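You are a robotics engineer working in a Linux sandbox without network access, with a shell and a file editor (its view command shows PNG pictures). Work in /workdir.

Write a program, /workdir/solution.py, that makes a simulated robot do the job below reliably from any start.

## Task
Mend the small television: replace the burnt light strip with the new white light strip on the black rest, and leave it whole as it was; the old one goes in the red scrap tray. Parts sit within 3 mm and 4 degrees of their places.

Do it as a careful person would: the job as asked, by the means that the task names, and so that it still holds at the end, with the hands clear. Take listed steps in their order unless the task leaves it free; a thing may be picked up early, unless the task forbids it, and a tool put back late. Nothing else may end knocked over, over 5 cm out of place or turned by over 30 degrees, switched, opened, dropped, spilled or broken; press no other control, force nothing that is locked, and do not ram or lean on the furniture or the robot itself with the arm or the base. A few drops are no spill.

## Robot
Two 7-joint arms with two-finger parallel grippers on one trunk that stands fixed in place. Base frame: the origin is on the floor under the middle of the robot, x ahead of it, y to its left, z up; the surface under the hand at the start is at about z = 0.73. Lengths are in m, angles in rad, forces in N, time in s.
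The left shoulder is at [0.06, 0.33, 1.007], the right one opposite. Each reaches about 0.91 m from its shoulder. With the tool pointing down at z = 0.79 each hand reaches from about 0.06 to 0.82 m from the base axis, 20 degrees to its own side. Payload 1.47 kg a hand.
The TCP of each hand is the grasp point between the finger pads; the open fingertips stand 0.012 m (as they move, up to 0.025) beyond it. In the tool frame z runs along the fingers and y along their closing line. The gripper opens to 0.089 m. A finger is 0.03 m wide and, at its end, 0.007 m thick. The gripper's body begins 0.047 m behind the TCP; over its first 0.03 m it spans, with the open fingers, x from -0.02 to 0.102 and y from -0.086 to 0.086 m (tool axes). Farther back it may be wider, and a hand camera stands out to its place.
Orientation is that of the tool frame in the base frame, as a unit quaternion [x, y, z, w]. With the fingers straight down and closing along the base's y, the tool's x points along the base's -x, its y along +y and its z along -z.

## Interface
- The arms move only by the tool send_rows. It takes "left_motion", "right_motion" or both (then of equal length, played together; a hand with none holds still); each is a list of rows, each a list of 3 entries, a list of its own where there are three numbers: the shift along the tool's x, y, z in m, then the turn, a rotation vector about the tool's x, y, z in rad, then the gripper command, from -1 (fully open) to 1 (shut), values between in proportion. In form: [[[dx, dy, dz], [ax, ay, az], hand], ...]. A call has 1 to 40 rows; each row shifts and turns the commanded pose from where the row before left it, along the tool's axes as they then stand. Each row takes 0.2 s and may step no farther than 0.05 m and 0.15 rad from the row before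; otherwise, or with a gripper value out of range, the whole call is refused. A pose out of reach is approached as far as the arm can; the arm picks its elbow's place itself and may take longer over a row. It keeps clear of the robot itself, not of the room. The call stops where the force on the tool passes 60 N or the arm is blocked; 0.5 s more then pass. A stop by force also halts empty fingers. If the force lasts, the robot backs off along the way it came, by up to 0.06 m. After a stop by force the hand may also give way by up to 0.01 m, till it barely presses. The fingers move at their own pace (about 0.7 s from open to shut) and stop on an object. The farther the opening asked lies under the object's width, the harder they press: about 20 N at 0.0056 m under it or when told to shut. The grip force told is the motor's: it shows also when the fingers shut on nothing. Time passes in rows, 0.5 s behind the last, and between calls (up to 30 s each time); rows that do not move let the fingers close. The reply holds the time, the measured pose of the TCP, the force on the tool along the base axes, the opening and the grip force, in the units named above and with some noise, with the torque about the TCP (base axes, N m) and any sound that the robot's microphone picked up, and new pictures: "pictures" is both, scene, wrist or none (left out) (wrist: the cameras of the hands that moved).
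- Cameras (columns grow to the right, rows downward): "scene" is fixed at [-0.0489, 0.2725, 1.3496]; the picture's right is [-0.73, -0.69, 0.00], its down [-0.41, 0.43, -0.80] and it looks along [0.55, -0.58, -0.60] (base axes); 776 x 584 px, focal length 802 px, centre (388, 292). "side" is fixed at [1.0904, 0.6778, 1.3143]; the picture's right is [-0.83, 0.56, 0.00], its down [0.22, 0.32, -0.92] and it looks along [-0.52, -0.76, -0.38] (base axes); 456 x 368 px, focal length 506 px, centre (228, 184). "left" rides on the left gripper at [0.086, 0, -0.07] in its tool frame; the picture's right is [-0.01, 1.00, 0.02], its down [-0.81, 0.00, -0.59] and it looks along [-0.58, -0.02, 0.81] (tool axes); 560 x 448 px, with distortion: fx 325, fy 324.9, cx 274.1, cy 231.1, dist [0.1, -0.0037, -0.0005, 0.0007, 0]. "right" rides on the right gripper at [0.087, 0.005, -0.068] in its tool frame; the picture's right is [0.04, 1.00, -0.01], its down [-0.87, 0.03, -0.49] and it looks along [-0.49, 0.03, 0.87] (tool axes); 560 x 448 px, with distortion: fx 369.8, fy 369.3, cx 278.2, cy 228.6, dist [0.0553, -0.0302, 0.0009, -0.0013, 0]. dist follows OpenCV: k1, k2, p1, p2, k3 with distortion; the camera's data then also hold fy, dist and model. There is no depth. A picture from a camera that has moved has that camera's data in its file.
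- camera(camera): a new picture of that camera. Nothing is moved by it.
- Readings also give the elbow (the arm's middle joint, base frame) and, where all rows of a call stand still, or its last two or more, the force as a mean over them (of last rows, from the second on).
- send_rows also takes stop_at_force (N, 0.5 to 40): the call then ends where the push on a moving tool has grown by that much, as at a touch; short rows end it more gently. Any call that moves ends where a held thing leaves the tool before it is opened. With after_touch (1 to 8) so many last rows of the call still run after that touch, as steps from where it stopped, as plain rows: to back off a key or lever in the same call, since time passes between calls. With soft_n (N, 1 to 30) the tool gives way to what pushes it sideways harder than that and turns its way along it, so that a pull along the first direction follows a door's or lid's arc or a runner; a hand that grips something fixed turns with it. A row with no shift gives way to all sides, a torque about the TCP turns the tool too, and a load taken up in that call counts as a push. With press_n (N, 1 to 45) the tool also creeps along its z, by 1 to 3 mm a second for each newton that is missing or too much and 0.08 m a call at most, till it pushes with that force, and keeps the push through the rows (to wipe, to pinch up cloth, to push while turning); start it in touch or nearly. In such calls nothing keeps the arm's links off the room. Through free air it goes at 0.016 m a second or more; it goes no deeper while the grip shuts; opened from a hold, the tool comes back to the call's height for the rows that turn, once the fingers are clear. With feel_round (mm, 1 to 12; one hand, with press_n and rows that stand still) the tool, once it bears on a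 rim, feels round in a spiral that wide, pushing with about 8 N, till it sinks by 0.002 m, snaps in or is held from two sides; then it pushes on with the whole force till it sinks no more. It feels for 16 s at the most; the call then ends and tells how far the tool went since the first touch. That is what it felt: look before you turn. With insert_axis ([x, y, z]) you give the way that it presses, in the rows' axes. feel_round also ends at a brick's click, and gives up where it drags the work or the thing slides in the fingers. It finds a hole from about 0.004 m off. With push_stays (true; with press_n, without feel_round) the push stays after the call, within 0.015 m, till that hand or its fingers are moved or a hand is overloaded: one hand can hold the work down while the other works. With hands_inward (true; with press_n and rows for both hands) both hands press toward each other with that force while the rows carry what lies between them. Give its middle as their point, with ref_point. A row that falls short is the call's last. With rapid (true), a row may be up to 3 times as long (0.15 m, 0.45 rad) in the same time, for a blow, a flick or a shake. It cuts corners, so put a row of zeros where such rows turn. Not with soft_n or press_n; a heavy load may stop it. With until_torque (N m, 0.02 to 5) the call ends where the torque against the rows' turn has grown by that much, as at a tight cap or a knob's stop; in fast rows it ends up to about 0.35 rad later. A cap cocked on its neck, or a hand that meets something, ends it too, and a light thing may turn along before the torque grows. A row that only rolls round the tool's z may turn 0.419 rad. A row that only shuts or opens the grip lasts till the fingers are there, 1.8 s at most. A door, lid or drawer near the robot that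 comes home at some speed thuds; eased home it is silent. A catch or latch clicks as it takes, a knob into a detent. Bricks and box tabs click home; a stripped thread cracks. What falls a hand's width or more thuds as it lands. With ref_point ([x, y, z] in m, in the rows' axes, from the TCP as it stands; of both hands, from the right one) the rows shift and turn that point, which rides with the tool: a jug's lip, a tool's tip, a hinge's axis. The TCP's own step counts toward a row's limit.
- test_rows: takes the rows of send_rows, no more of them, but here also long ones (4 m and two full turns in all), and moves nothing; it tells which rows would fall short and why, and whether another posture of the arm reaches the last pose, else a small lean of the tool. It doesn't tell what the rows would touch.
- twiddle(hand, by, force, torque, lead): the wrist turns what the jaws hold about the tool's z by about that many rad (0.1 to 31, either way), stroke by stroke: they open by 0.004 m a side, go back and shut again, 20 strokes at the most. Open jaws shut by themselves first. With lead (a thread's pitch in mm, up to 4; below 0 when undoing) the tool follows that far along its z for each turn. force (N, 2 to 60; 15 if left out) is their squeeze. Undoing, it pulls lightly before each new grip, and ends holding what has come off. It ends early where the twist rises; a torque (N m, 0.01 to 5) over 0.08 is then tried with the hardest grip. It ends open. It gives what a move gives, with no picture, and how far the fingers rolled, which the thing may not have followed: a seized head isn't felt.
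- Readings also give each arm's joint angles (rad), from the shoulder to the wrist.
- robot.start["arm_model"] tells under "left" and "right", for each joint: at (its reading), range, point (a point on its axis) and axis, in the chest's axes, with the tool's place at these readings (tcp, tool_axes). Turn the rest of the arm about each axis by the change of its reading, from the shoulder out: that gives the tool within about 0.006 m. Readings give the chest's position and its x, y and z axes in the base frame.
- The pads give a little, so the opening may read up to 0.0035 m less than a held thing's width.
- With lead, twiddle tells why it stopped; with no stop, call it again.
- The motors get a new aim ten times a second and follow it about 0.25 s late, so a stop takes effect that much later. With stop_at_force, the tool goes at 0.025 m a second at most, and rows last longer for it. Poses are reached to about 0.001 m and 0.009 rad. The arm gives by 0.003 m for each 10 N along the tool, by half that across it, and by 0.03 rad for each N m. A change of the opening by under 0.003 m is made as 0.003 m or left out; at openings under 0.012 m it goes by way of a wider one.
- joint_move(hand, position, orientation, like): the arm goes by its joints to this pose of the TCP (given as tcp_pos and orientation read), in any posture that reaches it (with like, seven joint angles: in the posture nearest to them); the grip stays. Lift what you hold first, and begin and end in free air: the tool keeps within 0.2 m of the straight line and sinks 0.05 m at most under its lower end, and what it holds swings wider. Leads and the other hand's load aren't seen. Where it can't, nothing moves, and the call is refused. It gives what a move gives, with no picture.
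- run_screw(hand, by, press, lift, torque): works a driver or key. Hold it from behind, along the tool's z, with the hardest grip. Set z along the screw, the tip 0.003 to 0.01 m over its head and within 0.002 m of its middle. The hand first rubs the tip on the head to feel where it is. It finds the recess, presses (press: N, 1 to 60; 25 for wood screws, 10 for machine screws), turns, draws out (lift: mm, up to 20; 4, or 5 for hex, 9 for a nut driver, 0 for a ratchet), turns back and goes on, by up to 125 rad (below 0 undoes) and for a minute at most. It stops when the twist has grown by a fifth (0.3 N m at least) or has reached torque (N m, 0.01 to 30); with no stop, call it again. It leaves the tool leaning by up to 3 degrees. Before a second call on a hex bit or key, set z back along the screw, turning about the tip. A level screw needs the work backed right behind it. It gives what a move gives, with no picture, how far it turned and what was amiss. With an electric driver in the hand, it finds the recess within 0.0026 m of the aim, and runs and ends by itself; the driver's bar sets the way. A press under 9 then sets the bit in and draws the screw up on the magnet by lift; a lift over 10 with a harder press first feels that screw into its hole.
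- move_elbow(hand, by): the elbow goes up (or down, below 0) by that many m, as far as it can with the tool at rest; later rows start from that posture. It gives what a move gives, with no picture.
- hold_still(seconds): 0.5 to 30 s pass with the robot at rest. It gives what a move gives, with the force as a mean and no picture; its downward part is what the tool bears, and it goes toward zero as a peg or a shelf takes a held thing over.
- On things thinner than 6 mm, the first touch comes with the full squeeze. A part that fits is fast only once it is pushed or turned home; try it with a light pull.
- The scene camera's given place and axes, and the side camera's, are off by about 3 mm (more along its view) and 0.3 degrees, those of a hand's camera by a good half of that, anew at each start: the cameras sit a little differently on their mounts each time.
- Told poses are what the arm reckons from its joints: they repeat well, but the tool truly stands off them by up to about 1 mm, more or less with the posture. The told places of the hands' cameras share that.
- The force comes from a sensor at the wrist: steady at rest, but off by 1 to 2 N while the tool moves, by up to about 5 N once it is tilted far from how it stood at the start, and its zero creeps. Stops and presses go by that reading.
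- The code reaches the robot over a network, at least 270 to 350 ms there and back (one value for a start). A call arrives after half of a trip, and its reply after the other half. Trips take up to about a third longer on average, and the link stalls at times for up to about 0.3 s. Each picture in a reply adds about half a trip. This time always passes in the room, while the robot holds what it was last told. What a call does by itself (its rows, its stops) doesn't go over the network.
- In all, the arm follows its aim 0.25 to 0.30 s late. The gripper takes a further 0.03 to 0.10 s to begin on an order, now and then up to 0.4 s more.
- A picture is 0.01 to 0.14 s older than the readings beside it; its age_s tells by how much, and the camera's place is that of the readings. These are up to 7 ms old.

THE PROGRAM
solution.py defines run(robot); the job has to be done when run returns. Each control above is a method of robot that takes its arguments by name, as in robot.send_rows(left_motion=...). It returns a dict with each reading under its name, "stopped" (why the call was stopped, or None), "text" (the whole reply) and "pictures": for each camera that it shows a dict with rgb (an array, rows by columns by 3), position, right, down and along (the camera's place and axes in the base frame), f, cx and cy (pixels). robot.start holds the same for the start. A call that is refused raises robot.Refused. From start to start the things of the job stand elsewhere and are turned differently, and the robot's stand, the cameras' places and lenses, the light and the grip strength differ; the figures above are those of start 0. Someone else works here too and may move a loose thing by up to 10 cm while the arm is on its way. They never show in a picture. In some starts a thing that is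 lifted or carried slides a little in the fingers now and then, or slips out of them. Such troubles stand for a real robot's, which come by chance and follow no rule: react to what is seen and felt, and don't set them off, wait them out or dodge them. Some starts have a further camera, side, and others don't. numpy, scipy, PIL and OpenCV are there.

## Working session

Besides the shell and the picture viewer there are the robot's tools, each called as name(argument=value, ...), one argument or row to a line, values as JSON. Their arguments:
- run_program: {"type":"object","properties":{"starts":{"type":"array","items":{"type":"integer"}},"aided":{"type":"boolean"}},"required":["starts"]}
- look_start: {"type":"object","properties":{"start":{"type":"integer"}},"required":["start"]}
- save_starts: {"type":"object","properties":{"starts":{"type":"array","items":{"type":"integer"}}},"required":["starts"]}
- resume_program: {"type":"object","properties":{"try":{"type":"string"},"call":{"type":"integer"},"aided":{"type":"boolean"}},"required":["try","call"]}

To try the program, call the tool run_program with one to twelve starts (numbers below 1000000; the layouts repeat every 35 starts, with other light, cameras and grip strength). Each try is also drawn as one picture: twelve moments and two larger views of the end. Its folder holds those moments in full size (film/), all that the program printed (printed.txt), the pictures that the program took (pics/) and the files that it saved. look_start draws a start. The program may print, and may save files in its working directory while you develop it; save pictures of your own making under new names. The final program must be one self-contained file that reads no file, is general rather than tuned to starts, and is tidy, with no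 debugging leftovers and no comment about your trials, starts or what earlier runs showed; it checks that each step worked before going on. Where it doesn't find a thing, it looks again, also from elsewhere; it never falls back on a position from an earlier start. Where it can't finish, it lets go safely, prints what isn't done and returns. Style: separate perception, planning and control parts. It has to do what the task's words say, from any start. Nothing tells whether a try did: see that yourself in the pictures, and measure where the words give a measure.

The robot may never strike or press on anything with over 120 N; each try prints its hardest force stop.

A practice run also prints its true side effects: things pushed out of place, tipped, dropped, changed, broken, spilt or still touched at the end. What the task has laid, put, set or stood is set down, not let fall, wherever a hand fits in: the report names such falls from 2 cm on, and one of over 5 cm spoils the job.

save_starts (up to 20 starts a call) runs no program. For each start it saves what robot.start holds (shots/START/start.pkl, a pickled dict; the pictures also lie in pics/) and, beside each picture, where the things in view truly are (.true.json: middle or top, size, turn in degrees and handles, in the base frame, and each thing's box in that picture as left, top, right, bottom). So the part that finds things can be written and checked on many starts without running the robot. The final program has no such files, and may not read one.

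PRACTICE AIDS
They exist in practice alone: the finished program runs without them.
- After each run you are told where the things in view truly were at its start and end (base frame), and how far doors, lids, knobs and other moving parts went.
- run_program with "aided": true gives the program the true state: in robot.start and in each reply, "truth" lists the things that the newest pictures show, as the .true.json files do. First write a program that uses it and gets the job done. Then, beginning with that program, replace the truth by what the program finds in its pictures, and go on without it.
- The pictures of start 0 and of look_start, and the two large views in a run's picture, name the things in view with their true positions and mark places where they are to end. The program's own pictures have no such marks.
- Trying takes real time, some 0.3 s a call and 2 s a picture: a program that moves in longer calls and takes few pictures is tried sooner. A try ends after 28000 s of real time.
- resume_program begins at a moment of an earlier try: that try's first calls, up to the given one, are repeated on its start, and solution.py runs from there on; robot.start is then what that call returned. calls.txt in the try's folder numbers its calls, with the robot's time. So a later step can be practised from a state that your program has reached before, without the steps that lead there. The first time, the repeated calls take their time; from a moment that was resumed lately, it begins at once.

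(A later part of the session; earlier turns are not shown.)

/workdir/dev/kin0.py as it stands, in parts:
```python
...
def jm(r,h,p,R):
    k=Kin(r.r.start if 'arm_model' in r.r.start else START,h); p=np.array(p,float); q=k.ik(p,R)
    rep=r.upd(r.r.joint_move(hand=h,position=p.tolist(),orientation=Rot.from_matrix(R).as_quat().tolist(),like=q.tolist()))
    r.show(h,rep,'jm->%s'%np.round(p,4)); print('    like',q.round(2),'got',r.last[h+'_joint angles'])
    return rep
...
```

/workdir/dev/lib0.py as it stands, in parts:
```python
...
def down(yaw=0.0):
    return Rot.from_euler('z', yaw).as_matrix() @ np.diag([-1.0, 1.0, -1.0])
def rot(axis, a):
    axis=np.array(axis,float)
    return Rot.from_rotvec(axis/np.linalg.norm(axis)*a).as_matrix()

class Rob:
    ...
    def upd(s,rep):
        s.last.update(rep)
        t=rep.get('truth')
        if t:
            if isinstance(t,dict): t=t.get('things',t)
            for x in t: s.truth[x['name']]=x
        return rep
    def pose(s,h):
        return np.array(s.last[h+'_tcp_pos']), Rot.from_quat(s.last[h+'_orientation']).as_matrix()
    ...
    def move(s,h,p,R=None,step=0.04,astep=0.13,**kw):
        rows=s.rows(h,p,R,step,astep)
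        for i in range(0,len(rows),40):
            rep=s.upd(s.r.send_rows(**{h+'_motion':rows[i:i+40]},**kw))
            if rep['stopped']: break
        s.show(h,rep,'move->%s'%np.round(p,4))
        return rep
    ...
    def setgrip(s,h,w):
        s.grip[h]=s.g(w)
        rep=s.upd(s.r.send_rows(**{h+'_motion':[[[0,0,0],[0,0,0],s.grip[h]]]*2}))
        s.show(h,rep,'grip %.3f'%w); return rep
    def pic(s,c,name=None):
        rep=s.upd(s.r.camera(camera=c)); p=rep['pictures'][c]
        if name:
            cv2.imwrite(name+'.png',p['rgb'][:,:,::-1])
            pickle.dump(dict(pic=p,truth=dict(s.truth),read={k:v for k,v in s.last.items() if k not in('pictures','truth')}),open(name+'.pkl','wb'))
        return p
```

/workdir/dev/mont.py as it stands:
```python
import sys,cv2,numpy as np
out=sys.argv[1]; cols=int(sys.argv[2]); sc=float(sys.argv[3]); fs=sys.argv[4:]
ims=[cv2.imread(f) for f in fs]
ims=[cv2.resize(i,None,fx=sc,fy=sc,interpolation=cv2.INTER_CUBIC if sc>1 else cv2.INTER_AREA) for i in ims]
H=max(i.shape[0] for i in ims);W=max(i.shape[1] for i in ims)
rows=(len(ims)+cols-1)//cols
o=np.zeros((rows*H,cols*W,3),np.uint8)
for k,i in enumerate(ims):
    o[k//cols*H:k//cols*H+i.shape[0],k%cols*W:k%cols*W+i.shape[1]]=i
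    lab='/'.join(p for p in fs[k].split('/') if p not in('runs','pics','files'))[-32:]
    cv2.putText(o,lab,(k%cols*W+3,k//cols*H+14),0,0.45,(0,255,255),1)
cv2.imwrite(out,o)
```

View /workdir/pics/b.png

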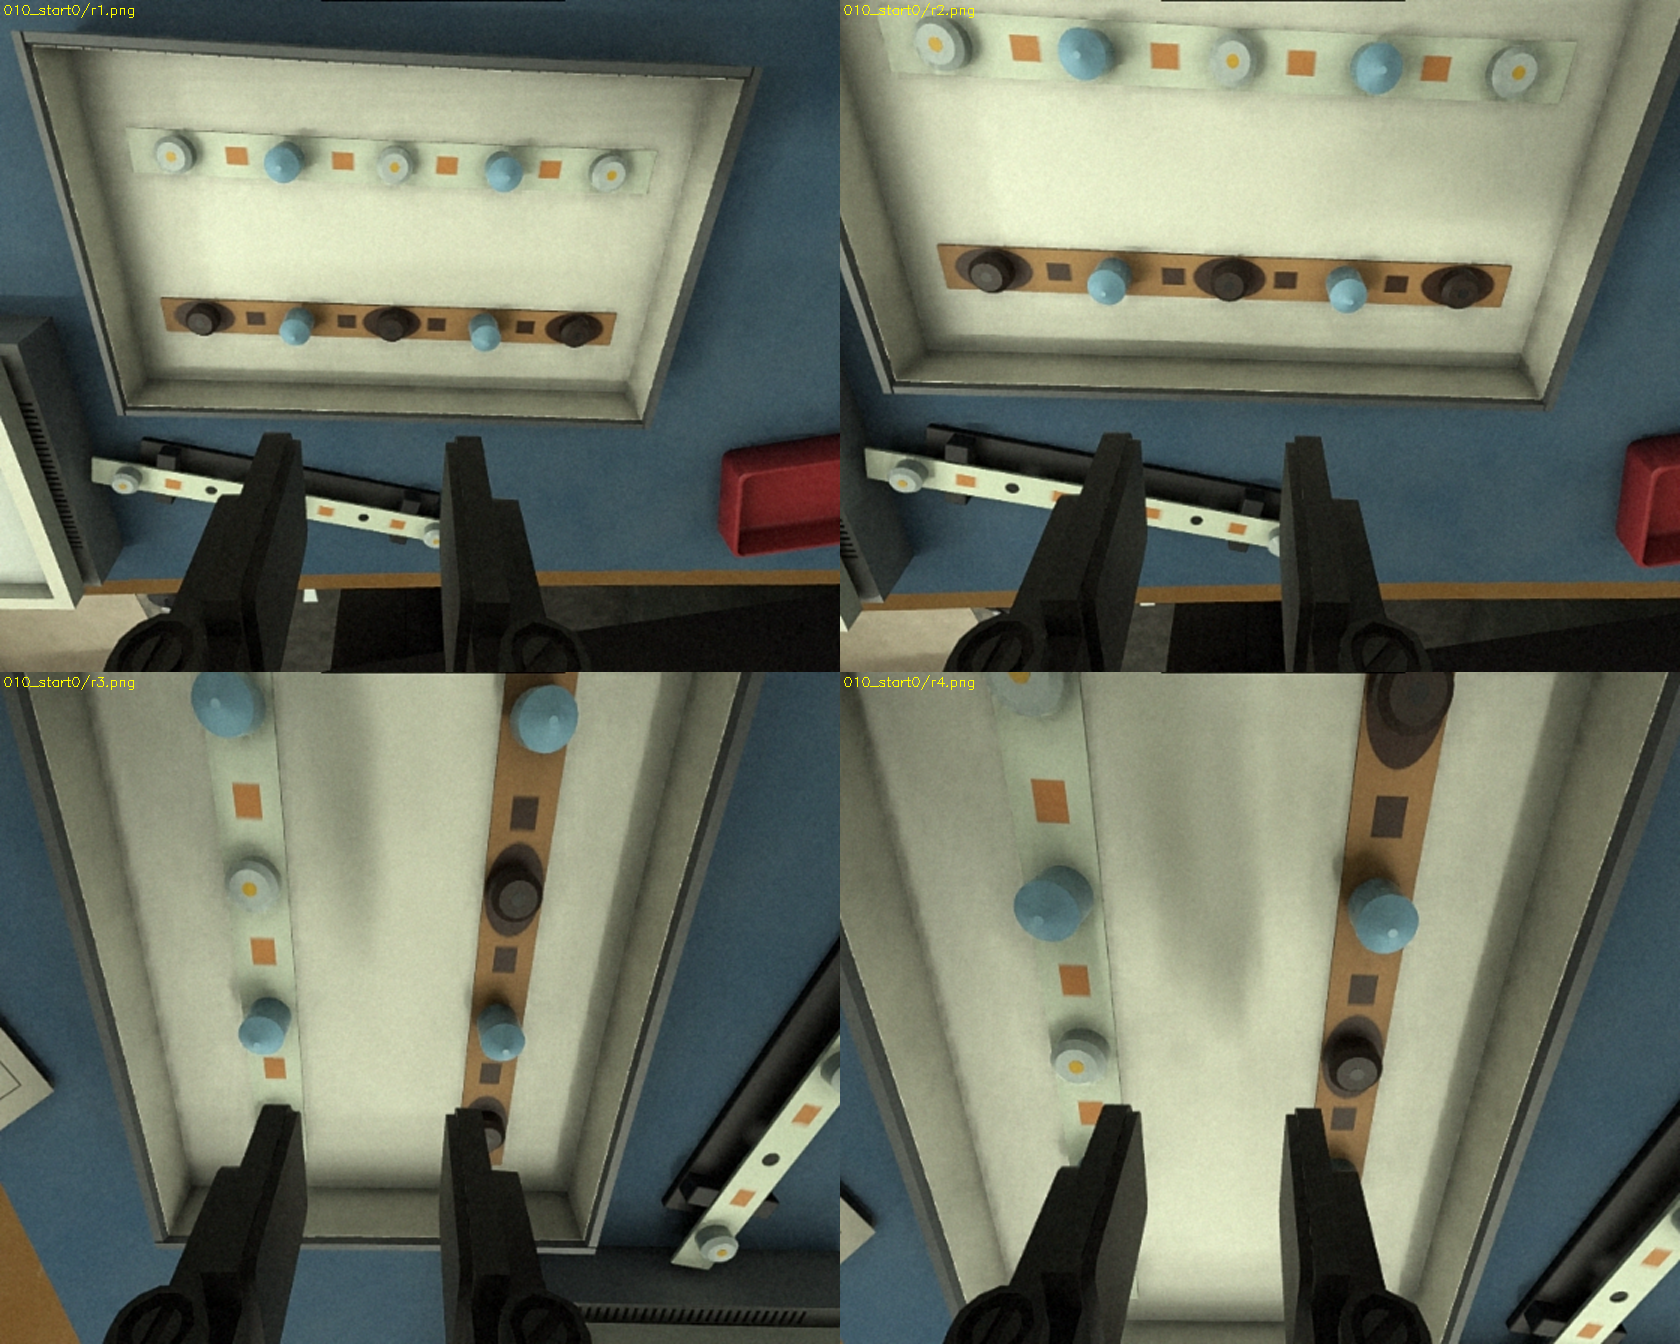

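```bash
cd /workdir
cat dev/lib0.py dev/kin0.py > solution.py; cat >> solution.py <<'E'
START=pickle.load(open('/workdir/shots/0/start.pkl','rb'))
def one(r,d,Rz,n=1):
    h='right';_,R=r.pose(h); d=np.r_[d,0,0,0][:6]
    rep=r.upd(r.r.send_rows(right_motion=[[(R.T@Rz@d[:3]/n).tolist(),(R.T@Rz@d[3:]/n).tolist(),1]]*n+[[[0,0,0],[0,0,0],1]]*2))
    print(rep['right_tcp_pos'][2],(Rz.T@rep['right_ft_force']).round(1),rep.get('heard'),rep['stopped'])
    return 'pop' in rep['text']
def run(robot):
    r=Rob(robot)
    yaw=np.radians(-16); Rz=rot([0,0,1],yaw)
    h='right'; R=down(yaw+np.pi/2)
    c=np.array([0.528,-0.135,0.741])
    for k,sg in enumerate((1,-1)):
        p=c+Rz@[0,sg*0.044,0.0255+0.004]
        r.setgrip(h,0.028)
        jm(r,h,p+[0,0,0.05],R)
        r.move(h,p,R,step=0.01)
        r.setgrip(h,0); r.pic(h,'g%d'%k)
        for i in range(12):
            if one(r,[0,0,0.0005],Rz): break
        else: return
        r.move(h,p+[0,0,0.02],R,step=0.005); r.pic(h,'u%d'%k)
        if k==0:
            r.move(h,p+[0,0,0.1],R)
            Rs=rot([1,0,0],1.3)@down(np.pi)
            jm(r,h,[0.5,0.0,0.98],Rs)
            Rl=rot([1,0,0],-1.2)@down(-np.pi/2)
            tip=np.array([0.5,0.0,0.98])+Rs[:,2]*0.028
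            jm(r,'left',tip+Rs[:,2]*0.15-Rl@[0.086,0,-0.07],Rl); r.pic('left','under')
            jm(r,'left',[0.35,0.45,1.0],down(-1.5))
            jm(r,h,p+[0,0,0.1],R)
        q=p+Rz@[0.0375,sg*0.04,0]
        r.move(h,q+[0,0,0.02],R)
        r.move(h,q+[0,0,0.002],R)
        r.move(h,q+[0,0,-0.01],R,step=0.001,stop_at_force=3)
        r.setgrip(h,0.028)
        r.move(h,q+[0,0,0.05],R)
    p=c+[0,0,0.0255]
    r.setgrip(h,0.03)
    r.move(h,p+[0,0,0.04],R); r.pic(h,'s0')
    r.move(h,p+[0,0,0.005],R)
    r.move(h,p+[0,0,-0.005],R,step=0.001,stop_at_force=3)
    r.setgrip(h,0); r.pic(h,'s1')
    for i in range(8): one(r,[0,0,0.0015],Rz)
    r.move(h,p+[0,0,0.02],R,step=0.005); r.pic(h,'s2')
    r.move(h,p+[0,0,0.07],R)
    Rt=down(np.radians(88))
    r.move(h,[0.356,-0.425,0.836],Rt)
    r.move(h,[0.356,-0.425,0.766],Rt)
    r.move(h,[0.356,-0.425,0.75],Rt,step=0.001,stop_at_force=3)
    r.setgrip(h,0.03)
    r.move(h,[0.356,-0.425,0.86],Rt)
    jm(r,h,p+[0,0,0.03],R); r.pic(h,'p0')
    jm(r,h,p+[0,0,0.08],R)
    jm(r,h,c+Rz@[0.03,0.03,0.06],Rz@rot([1,0,0],0.5)@down(np.pi/2)); r.pic(h,'p1')
E
```

```text
(no output)
```

resume_program(
  try="010_start0",
  call=65,
  aided=true,
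)

```text
start 0: the program crashed; ended at 162 s after 18 calls; force stops 0; side effects: bl post is still touched; picture: runs/011_start0/film.png
truly, at the start (base frame, m): small television case middle [0.565, -0.144, 0.748], turned -106.0 degrees; white light strip middle [0.427, -0.045, 0.747], turned -119.0 degrees; silver-framed screen middle [0.565, -0.144, 0.776], turned -106.0 degrees; scrap top [0.356, -0.425, 0.733], turned -92.0 degrees; red scrap tray middle [0.356, -0.425, 0.74], turned -92.0 degrees; black rest middle [0.427, -0.045, 0.736], turned -119.0 degrees; backlight leaflet middle [0.813, -0.287, 0.855], turned -84.0 degrees
truly, at the end (base frame, m): small television case middle [0.563, -0.145, 0.748], turned -106.0 degrees; white light strip middle [0.6, -0.155, 0.746], turned -106.0 degrees; white light strip middle [0.427, -0.045, 0.747], turned -119.0 degrees; white diffuser panel middle [0.522, 0.183, 0.767], turned -106.0 degrees; silver-framed screen middle [0.522, 0.18, 0.744], turned -106.0 degrees; blue support post middle [0.612, -0.112, 0.752], turned -106.0 degrees; blue support post middle [0.587, -0.198, 0.752], turned -106.0 degrees; blue support post middle [0.54, -0.093, 0.852], turned -106.0 degrees; blue support post middle [0.515, -0.177, 0.752], turned -106.0 degrees; burnt light strip middle [0.527, -0.135, 0.746], turned -106.0 degrees; scrap top [0.356, -0.425, 0.733], turned -92.0 degrees; black rest middle [0.427, -0.045, 0.736], turned -119.0 degrees; backlight leaflet middle [0.813, -0.287, 0.855], turned -84.0 degrees; red scrap tray middle [0.356, -0.425, 0.74], turned -92.0 degrees
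grip 0.028 right t 135.1 p [0.4002, -0.4005, 0.9998] F [0.3, 0.0, 0.2] T [0.0, 0.03, 0.0] w 0.0297 0.3 []
jm->[ 0.5401 -0.0927  0.8205] right t 137.9 p [0.54, -0.0939, 0.8205] F [-0.1, -0.3, 0.3] T [0.03, -0.02, 0.01] w 0.0297 0.1 []
    like [ 0.46  0.4   0.    1.96 -0.    0.78  2.31] got [0.466, 0.4, -0.007, 1.962, -0.002, 0.777, 2.313]
move->[ 0.5401 -0.0927  0.7705] right t 140.8 p [0.5399, -0.0913, 0.7706] F [-0.4, -0.3, 0.2] T [0.04, -0.07, 0.01] w 0.0297 0.0 []
grip 0.000 right t 142.2 p [0.5402, -0.0915, 0.7706] F [0.3, -0.2, 0.5] T [0.0, -0.06, 0.01] w 0.0141 19.9 []
0.7706 [0.1 0.4 0.1] None None
0.7707 [ 0.1  0.3 -2.2] None None
0.7707 [-0.9  0.1 -2.6] None None
0.7715 [-0.3  0.1 -4. ] None None
0.7715 [-0.6 -0.1 -4.1] None None
0.7723 [ 0.2  0.5 -3.7] None None
0.7727 [-0.3  0.  -6.7] None None
0.7727 [-0.5  0.1 -6.8] None None
0.7758 [0.8 1.3 1.6] pop None
move->[ 0.5401 -0.0927  0.7905] right t 159.4 p [0.5391, -0.0929, 0.7892] F [-1.0, -0.1, 0.2] T [0.03, -0.12, 0.01] w 0.0141 20.2 []
move->[ 0.5401 -0.0927  0.8705] right t 161.6 p [0.5409, -0.0923, 0.8704] F [-0.1, 0.2, -0.1] T [-0.04, -0.03, 0.01] w 0.0141 19.9 []
Traceback (most recent call last):
  File "solution.py", line 135, in run
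    jm(r,h,[0.5,0.0,0.98],Rs)
    ~~^^^^^^^^^^^^^^^^^^^^^^^
  File "solution.py", line 91, in jm
    rep=r.upd(r.r.joint_move(hand=h,position=p.tolist(),orientation=Rot.from_matrix(R).as_quat().tolist(),like=q.tolist()))
              ~~~~~~~~~~~~~~^^^^^^^^^^^^^^^^^^^^^^^^^^^^^^^^^^^^^^^^^^^^^^^^^^^^^^^^^^^^^^^^^^^^^^^^^^^^^^^^^^^^^^^^^^^^^^
Refused: it found no way there; nothing moved
```

```bash
cd /workdir; python3 - <<'E'
s=open('solution.py').read()
s=s.replace("Rs=rot([1,0,0],1.3)@down(np.pi)\n            jm(r,h,[0.5,0.0,0.98],Rs)","Rs=rot([1,0,0],1.3)@down(np.pi/2)\n            r.move(h,[0.5,0.0,0.98],Rs)")
s=s.replace("Rl=rot([1,0,0],-1.2)@down(-np.pi/2)","Rl=rot([1,0,0],-1.15)@down(-np.pi/2)")
s=s.replace("jm(r,'left',tip+Rs[:,2]*0.15-Rl@[0.086,0,-0.07],Rl); r.pic('left','under')\n            jm(r,'left',[0.35,0.45,1.0],down(-1.5))\n            jm(r,h,p+[0,0,0.1],R)","jm(r,'left',[0.45,0.35,1.0],down(-1.5));r.move('left',tip+Rs[:,2]*0.135-Rl@[0.086,0,-0.07],Rl); r.pic('left','under')\n            r.move('left',[0.45,0.35,1.0],down(-1.5))\n            r.move(h,p+[0,0,0.15],R);jm(r,h,p+[0,0,0.1],R)")
open('solution.py','w').write(s)
E
```

```text
(no output)
```

resume_program(
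  try="010_start0",
  call=65,
  aided=true,
)

```text
start 0: the program ran to its end; ended at 269 s after 80 calls; force stops 0; side effects: none; picture: runs/012_start0/film.png
truly, at the start (base frame, m): small television case middle [0.565, -0.144, 0.748], turned -106.0 degrees; white light strip middle [0.427, -0.045, 0.747], turned -119.0 degrees; silver-framed screen middle [0.565, -0.144, 0.776], turned -106.0 degrees; scrap top [0.356, -0.425, 0.733], turned -92.0 degrees; red scrap tray middle [0.356, -0.425, 0.74], turned -92.0 degrees; black rest middle [0.427, -0.045, 0.736], turned -119.0 degrees; backlight leaflet middle [0.813, -0.287, 0.855], turned -84.0 degrees
truly, at the end (base frame, m): small television case middle [0.564, -0.144, 0.748], turned -106.0 degrees; white light strip middle [0.6, -0.155, 0.746], turned -106.0 degrees; white light strip middle [0.427, -0.045, 0.747], turned -119.0 degrees; white diffuser panel middle [0.522, 0.183, 0.767], turned -106.0 degrees; silver-framed screen middle [0.522, 0.18, 0.744], turned -106.0 degrees; blue support post middle [0.612, -0.112, 0.752], turned -106.0 degrees; blue support post middle [0.587, -0.198, 0.752], turned -106.0 degrees; blue support post middle [0.586, -0.064, 0.751], turned -106.0 degrees; blue support post middle [0.54, -0.225, 0.751], turned -106.0 degrees; burnt light strip middle [0.357, -0.423, 0.738], turned -93.0 degrees; scrap top [0.356, -0.425, 0.733], turned -92.0 degrees; black rest middle [0.427, -0.045, 0.736], turned -119.0 degrees; backlight leaflet middle [0.813, -0.287, 0.855], turned -84.0 degrees; red scrap tray middle [0.356, -0.425, 0.74], turned -92.0 degrees; black metal valve middle [0.817, 0.366, 0.768], turned -63.0 degrees; gold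 valve middle [0.83, 0.423, 0.77], turned -93.0 degrees
5272, -0.1348, 0.7721] F [-0.3, 0.2, 0.1] T [-0.03, -0.06, 0.01] w 0.0312 0.1 []
move->[ 0.528  -0.135   0.7615] right t 233.5 p [0.5275, -0.1351, 0.7671] F [-0.6, -0.2, 0.7] T [0.01, -0.08, 0.01] w 0.0308 0.0 ["stopped in row 7 (right hand): the force on the tool changed by as much as was asked; the commanded pose now lies on the row's line, as far along as the tool got"]
grip 0.000 right t 235.0 p [0.5281, -0.1351, 0.7688] F [-0.5, 0.2, 3.6] T [-0.03, -0.08, 0.0] w 0.0147 19.9 []
0.7687 [-0.1 -0.3  0.8] None None
0.7697 [-0.2 -0.1 -0.1] None None
0.7717 [-0.  -0.2 -0.1] None None
0.7726 [-0.4 -0.2 -0.1] None None
0.7746 [-0.1 -0.  -0.4] None None
0.7754 [-0.1 -0.2 -0.1] None None
0.7776 [-0.1  0.1  0.2] None None
0.7786 [ 0.1 -0.1  0.1] None None
move->[ 0.528  -0.135   0.7865] right t 248.7 p [0.5277, -0.1348, 0.7869] F [-0.5, 0.2, -0.2] T [-0.03, -0.1, 0.0] w 0.0147 20.0 []
move->[ 0.528  -0.135   0.8365] right t 250.6 p [0.5278, -0.1354, 0.8365] F [-0.2, 0.0, 0.1] T [0.01, -0.04, 0.0] w 0.0147 19.4 []
move->[ 0.356 -0.425  0.836] right t 253.5 p [0.3556, -0.4252, 0.8359] F [-0.3, -0.2, 0.0] T [0.03, -0.06, 0.0] w 0.0147 20.1 []
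move->[ 0.356 -0.425  0.766] right t 254.9 p [0.3557, -0.425, 0.7655] F [0.0, 0.2, 0.0] T [-0.04, -0.01, 0.0] w 0.0147 19.9 []
move->[ 0.356 -0.425  0.75 ] right t 257.3 p [0.3561, -0.425, 0.7607] F [-0.1, 0.0, 0.3] T [0.04, -0.02, 0.01] w 0.0147 20.1 ["stopped in row 8 (right hand): the force on the tool changed by as much as was asked; the commanded pose now lies on the row's line, as far along as the tool got"]
grip 0.030 right t 259.0 p [0.3562, -0.425, 0.7606] F [-0.4, 0.0, 0.2] T [0.0, -0.08, 0.0] w 0.0297 0.0 []
move->[ 0.356 -0.425  0.86 ] right t 260.6 p [0.3552, -0.4251, 0.86] F [0.0, -0.5, 0.2] T [0.07, -0.01, 0.0] w 0.0297 0.0 []
jm->[ 0.528  -0.135   0.7965] right t 263.4 p [0.5284, -0.1364, 0.7969] F [-0.2, 0.2, 0.1] T [-0.03, -0.04, 0.01] w 0.0297 0.1 []
    like [ 0.39  0.37  0.    2.09 -0.    0.68  2.24] got [0.353, 0.37, 0.042, 2.093, -0.031, 0.677, 2.264]
jm->[ 0.528  -0.135   0.8465] right t 266.0 p [0.528, -0.1351, 0.8458] F [-0.1, 0.0, 0.2] T [0.01, -0.03, 0.0] w 0.0297 0.0 []
    like [ 0.39  0.28  0.    2.06 -0.    0.81  2.24] got [0.353, 0.278, 0.044, 2.061, -0.016, 0.803, 2.255]
jm->[ 0.5651 -0.1144  0.801 ] right t 268.1 p [0.565, -0.1148, 0.8008] F [-0.1, -0.5, 0.8] T [0.02, -0.02, 0.0] w 0.0297 0.1 []
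    like [0.32 0.4  0.   2.11 0.93 0.52 1.37] got [0.312, 0.401, 0.007, 2.112, 0.925, 0.52, 1.372]
```

```bash
cd /workdir; grep -E "^0\.|grip 0.000" runs/012_start0/printed.txt | sed -n 11,24p | cut -c1-150; python3 dev/mont.py pics/b.png 3 1.1 runs/012_start0/{g0,under,s1,s2,p0,p1}.png; python3 -c "
import cv2,numpy as np
def z(n,x,y,w=100): return cv2.resize(cv2.imread(f'runs/012_start0/{n}.png')[y-w//2:y+w//2,x-w//2:x+w//2],(500,500),interpolation=cv2.INTER_CUBIC)
cv2.imwrite('pics/a.png',np.hstack([z('u0',250,310),z('under',275,300,160)]))"
```

```text
grip 0.000 right t 198.2 p [0.5147, -0.1777, 0.7712] F [-0.1, 0.2, 0.2] T [-0.01, -0.01, 0.01] w 0.0141 19.4 []
0.7712 [-0.7 -0.1  0.1] None None
0.7712 [-0.6 -0.1  0. ] None None
0.7712 [ 0.3  0.3 -2.5] None None
0.7712 [ 0.3  0.3 -2.8] None None
0.7712 [ 0.3  0.7 -5.7] None None
0.7712 [ 0.3  0.7 -6. ] None None
0.7722 [ 0.3  0.4 -5.8] None None
0.7722 [ 0.1  0.5 -5.9] None None
0.7731 [-0.7 -1.  -6. ] None None
0.7731 [-0.2  0.2 -5.7] None None
0.7763 [-0.4 -0.   2.4] pop None
grip 0.000 right t 235.0 p [0.5281, -0.1351, 0.7688] F [-0.5, 0.2, 3.6] T [-0.03, -0.08, 0.0] w 0.0147 19.9 []
0.7687 [-0.1 -0.3  0.8] None None
```

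View /workdir/pics/b.png

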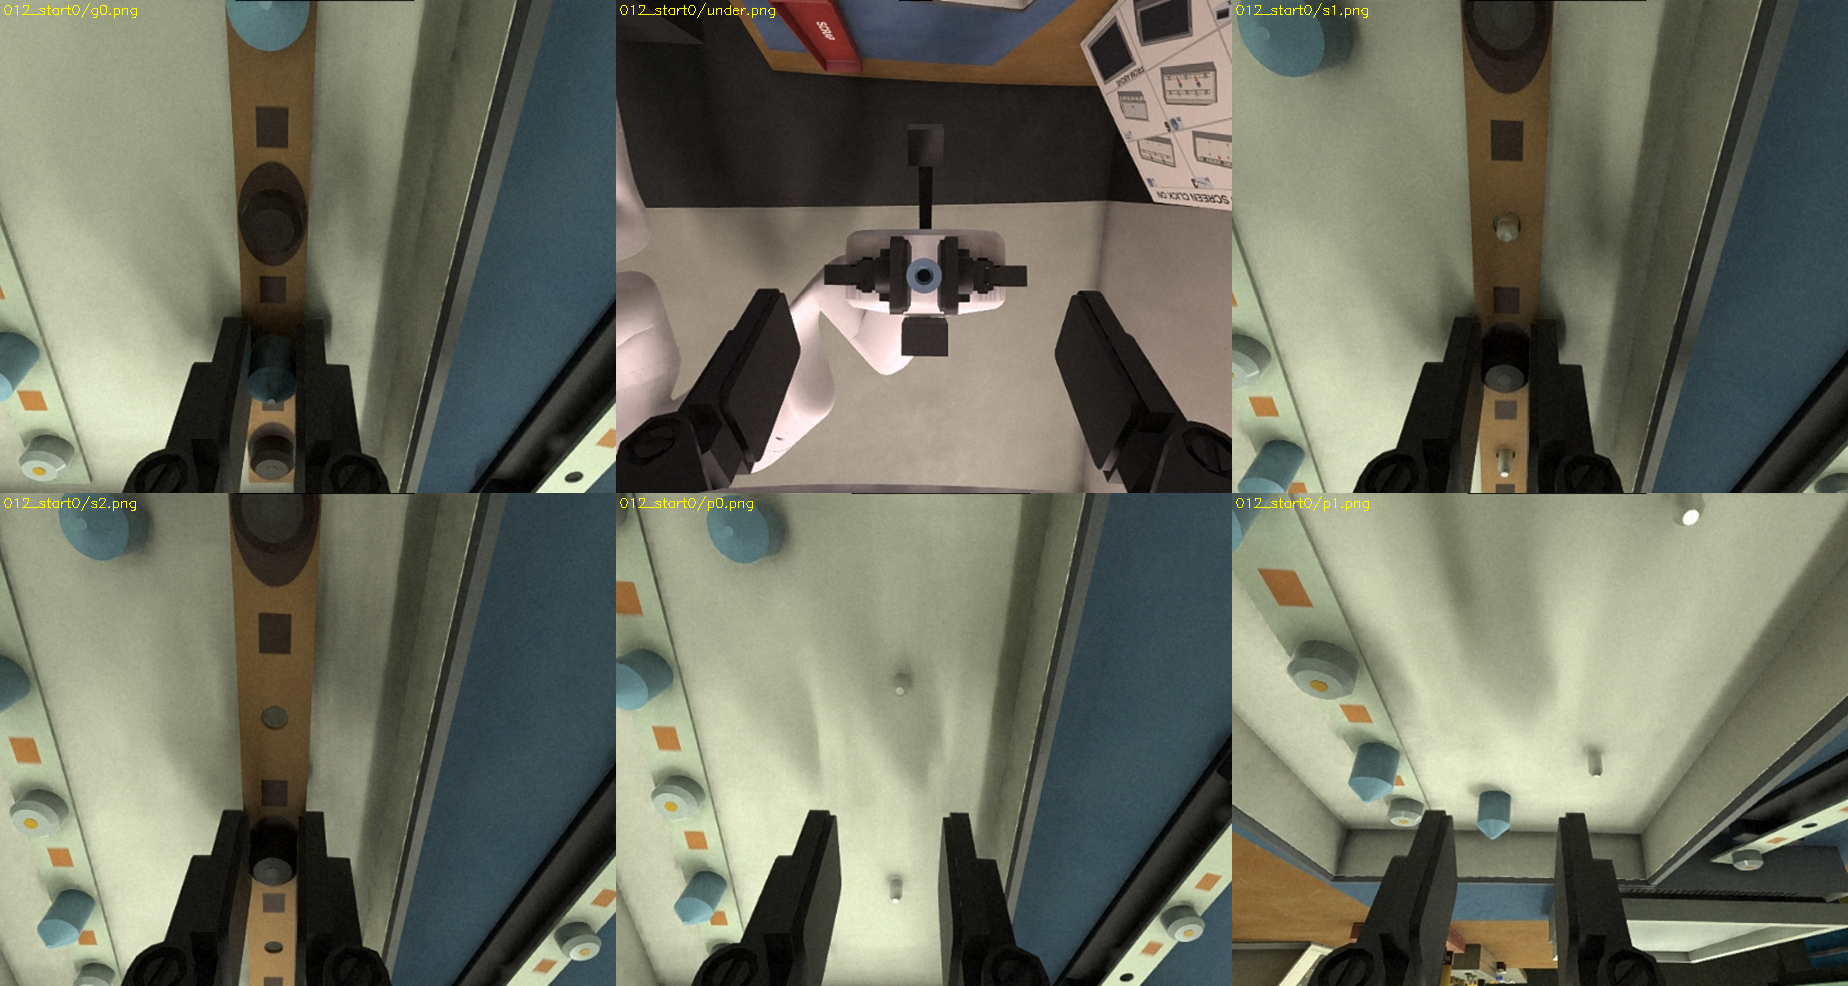

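```bash
cd /workdir
python3 -c "
import cv2,numpy as np,pickle
ims=[]
for s,h in ((0,'right'),(1,'left'),(5,'right'),(9,'left'),(12,'left'),(21,'right')):
    im=pickle.load(open(f'shots/{s}/start.pkl','rb'))['pictures'][h]['rgb'][:,:,::-1]
    ims.append((255*(im/255.)**0.6).astype(np.uint8))
cv2.imwrite('pics/a.png',np.vstack([np.hstack(ims[:3]),np.hstack(ims[3:])]))
from scipy.spatial.transform import Rotation as Rot
L=[]
for s in range(35):
    d=pickle.load(open(f'shots/{s}/start.pkl','rb'))
    for h in('left','right'):
        p=d['pictures'][h];R=Rot.from_quat(d[h+'_orientation']).as_matrix()
        a=R.T@p['along']
        L.append(np.r_[R.T@(p['position']-d[h+'_tcp_pos']),np.degrees(np.arctan2(-a[0],a[2])),np.degrees(a[1]),p['f'],p['cx'],p['cy'],p['dist'][:2],p['rgb'].shape[:2],d[h+'_gripper_width']])
        if p.get('model')!='radial':print(p['model'])
np.set_printoptions(suppress=True,precision=4,linewidth=150)
print(np.min(L,0));print(np.max(L,0))
"
```

```text
[  0.0801  -0.006   -0.0708  26.3111  -4.005  310.2    263.2    210.6      0.0533  -0.0434 448.     560.       0.0887]
[  0.0926   0.0063  -0.0634  36.0709   4.0279 419.4    296.8    237.4      0.1      0.001  448.     560.       0.0889]
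```

View /workdir/pics/a.png

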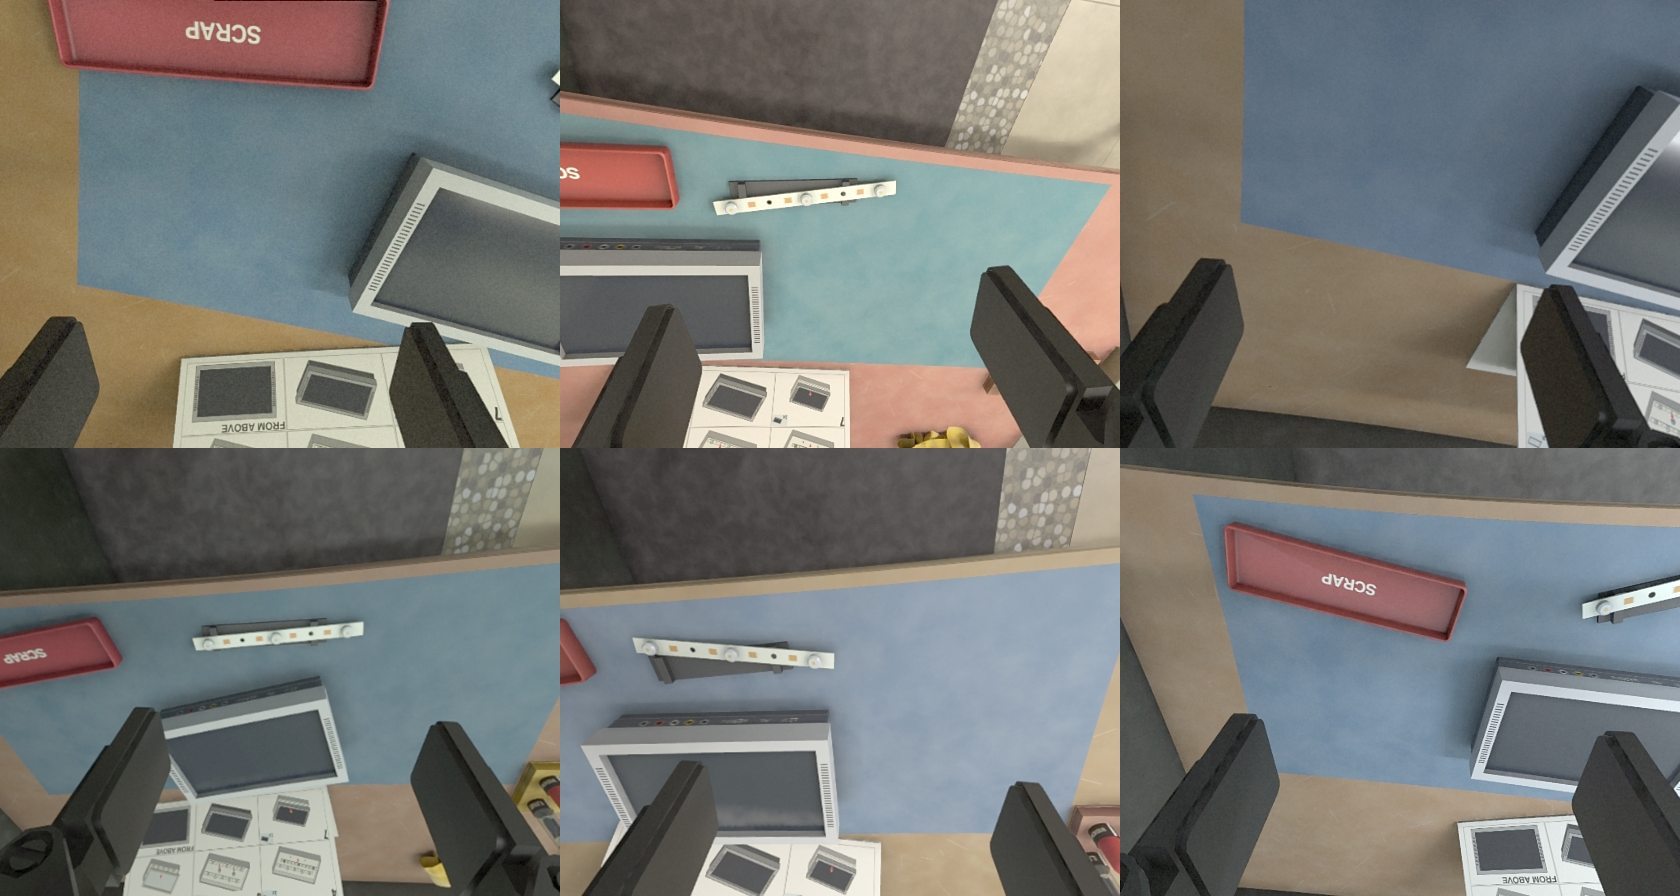

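save_starts(
  starts=[35,70,105,47,82,49,84,50,85,120,59,94,65,100,67,102,137,63,53,44],
)

```text
shots/35: start.pkl, pics/000_scene.true.json, pics/000_right.true.json, pics/000_left.true.json, pics/000_side.true.json
shots/70: start.pkl, pics/000_scene.true.json, pics/000_right.true.json, pics/000_left.true.json, pics/000_side.true.json
shots/105: start.pkl, pics/000_scene.true.json, pics/000_right.true.json, pics/000_left.true.json, pics/000_side.true.json
shots/47: start.pkl, pics/000_scene.true.json, pics/000_right.true.json, pics/000_left.true.json, pics/000_side.true.json
shots/82: start.pkl, pics/000_scene.true.json, pics/000_right.true.json, pics/000_left.true.json, pics/000_side.true.json
shots/49: start.pkl, pics/000_scene.true.json, pics/000_right.true.json, pics/000_left.true.json, pics/000_side.true.json
shots/84: start.pkl, pics/000_scene.true.json, pics/000_right.true.json, pics/000_left.true.json, pics/000_side.true.json
shots/50: start.pkl, pics/000_scene.true.json, pics/000_right.true.json, pics/000_left.true.json, pics/000_side.true.json
shots/85: start.pkl, pics/000_scene.true.json, pics/000_right.true.json, pics/000_left.true.json, pics/000_side.true.json
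shots/120: start.pkl, pics/000_scene.true.json, pics/000_right.true.json, pics/000_left.true.json, pics/000_side.true.json
shots/59: start.pkl, pics/000_scene.true.json, pics/000_right.true.json, pics/000_left.true.json, pics/000_side.true.json
shots/94: start.pkl, pics/000_scene.true.json, pics/000_right.true.json, pics/000_left.true.json, pics/000_side.true.json
shots/65: start.pkl, pics/000_scene.true.json, pics/000_right.true.json, pics/000_left.true.json, pics/000_side.true.json
shots/100: start.pkl, pics/000_scene.true.json, pics/000_right.true.json, pics/000_left.true.json, pics/000_side.true.json
shots/67: start.pkl, pics/000_scene.true.json, pics/000_right.true.json, pics/000_left.true.json, pics/000_side.true.json
shots/102: start.pkl, pics/000_scene.true.json, pics/000_right.true.json, pics/000_left.true.json, pics/000_side.true.json
shots/137: start.pkl, pics/000_scene.true.json, pics/000_right.true.json, pics/000_left.true.json, pics/000_side.true.json
shots/63: start.pkl, pics/000_scene.true.json, pics/000_right.true.json, pics/000_left.true.json, pics/000_side.true.json
shots/53: start.pkl, pics/000_scene.true.json, pics/000_right.true.json, pics/000_left.true.json, pics/000_side.true.json
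shots/44: start.pkl, pics/000_scene.true.json, pics/000_right.true.json, pics/000_left.true.json, pics/000_side.true.json
```

```bash
cd /workdir; cat > dev/shots.py <<'E'
import json,glob,pickle,os
def truth(s):
    th={}
    for f in glob.glob(f'/workdir/shots/{s}/pics/*.true.json'):
        for t in json.load(open(f))['things']: th[t['name']]=t
    return th
def start(s): return pickle.load(open(f'/workdir/shots/{s}/start.pkl','rb'))
ALL=sorted(int(x) for x in os.listdir('/workdir/shots'))
E
python3 -c "
import sys;sys.path.insert(0,'dev')
from shots import *
for s in sorted(ALL,key=lambda s:(s%35,s)):
    if s%35 in (0,12,14,15,32):
        t=truth(s);print(s,[(t[n]['centre'],t[n]['yaw']) for n in('small television case','white light strip','red scrap tray')],t['small television case']['size'][0])
"; grep -iE "import|cv2" /dev/null; tail -1 runs/012_start0/calls.txt
```

```text
0 [([0.565, -0.144, 0.748], -106.0), ([0.427, -0.045, 0.747], -119.0), ([0.356, -0.425, 0.74], -92.0)] 0.256
35 [([0.565, -0.144, 0.748], -106.0), ([0.427, -0.045, 0.747], -119.0), ([0.356, -0.425, 0.74], -92.0)] 0.256
70 [([0.565, -0.144, 0.748], -106.0), ([0.427, -0.045, 0.747], -119.0), ([0.356, -0.425, 0.74], -92.0)] 0.256
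105 [([0.565, -0.144, 0.748], -106.0), ([0.427, -0.045, 0.747], -119.0), ([0.356, -0.425, 0.74], -92.0)] 0.256
12 [([0.722, 0.12, 0.741], -85.0), ([0.545, 0.137, 0.736], -90.0), ([0.581, -0.178, 0.733], -77.0)] 0.275
47 [([0.722, 0.12, 0.741], -85.0), ([0.545, 0.137, 0.736], -90.0), ([0.581, -0.178, 0.733], -77.0)] 0.275
82 [([0.722, 0.12, 0.741], -85.0), ([0.545, 0.137, 0.736], -90.0), ([0.581, -0.178, 0.733], -77.0)] 0.275
14 [([0.739, -0.148, 0.749], -98.0), ([0.55, -0.094, 0.747], -111.0), ([0.501, -0.401, 0.741], -96.0)] 0.258
49 [([0.739, -0.148, 0.749], -98.0), ([0.55, -0.094, 0.747], -111.0), ([0.501, -0.401, 0.741], -96.0)] 0.258
84 [([0.739, -0.148, 0.749], -98.0), ([0.55, -0.094, 0.747], -111.0), ([0.501, -0.401, 0.741], -96.0)] 0.258
15 [([0.706, 0.135, 0.749], -58.0), ([0.528, 0.066, 0.747], 128.0), ([0.677, -0.186, 0.741], -54.0)] 0.249
50 [([0.706, 0.135, 0.749], -58.0), ([0.528, 0.066, 0.747], 128.0), ([0.677, -0.186, 0.741], -54.0)] 0.249
145 268.4 s cameraTraceback (most recent call last):
  File "<string>", line 6, in <module>
    t=truth(s);print(s,[(t[n]['centre'],t[n]['yaw']) for n in('small television case','white light strip','red scrap tray')],t['small television case']['size'][0])
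                         ~^^^
KeyError: 'red scrap tray'
```

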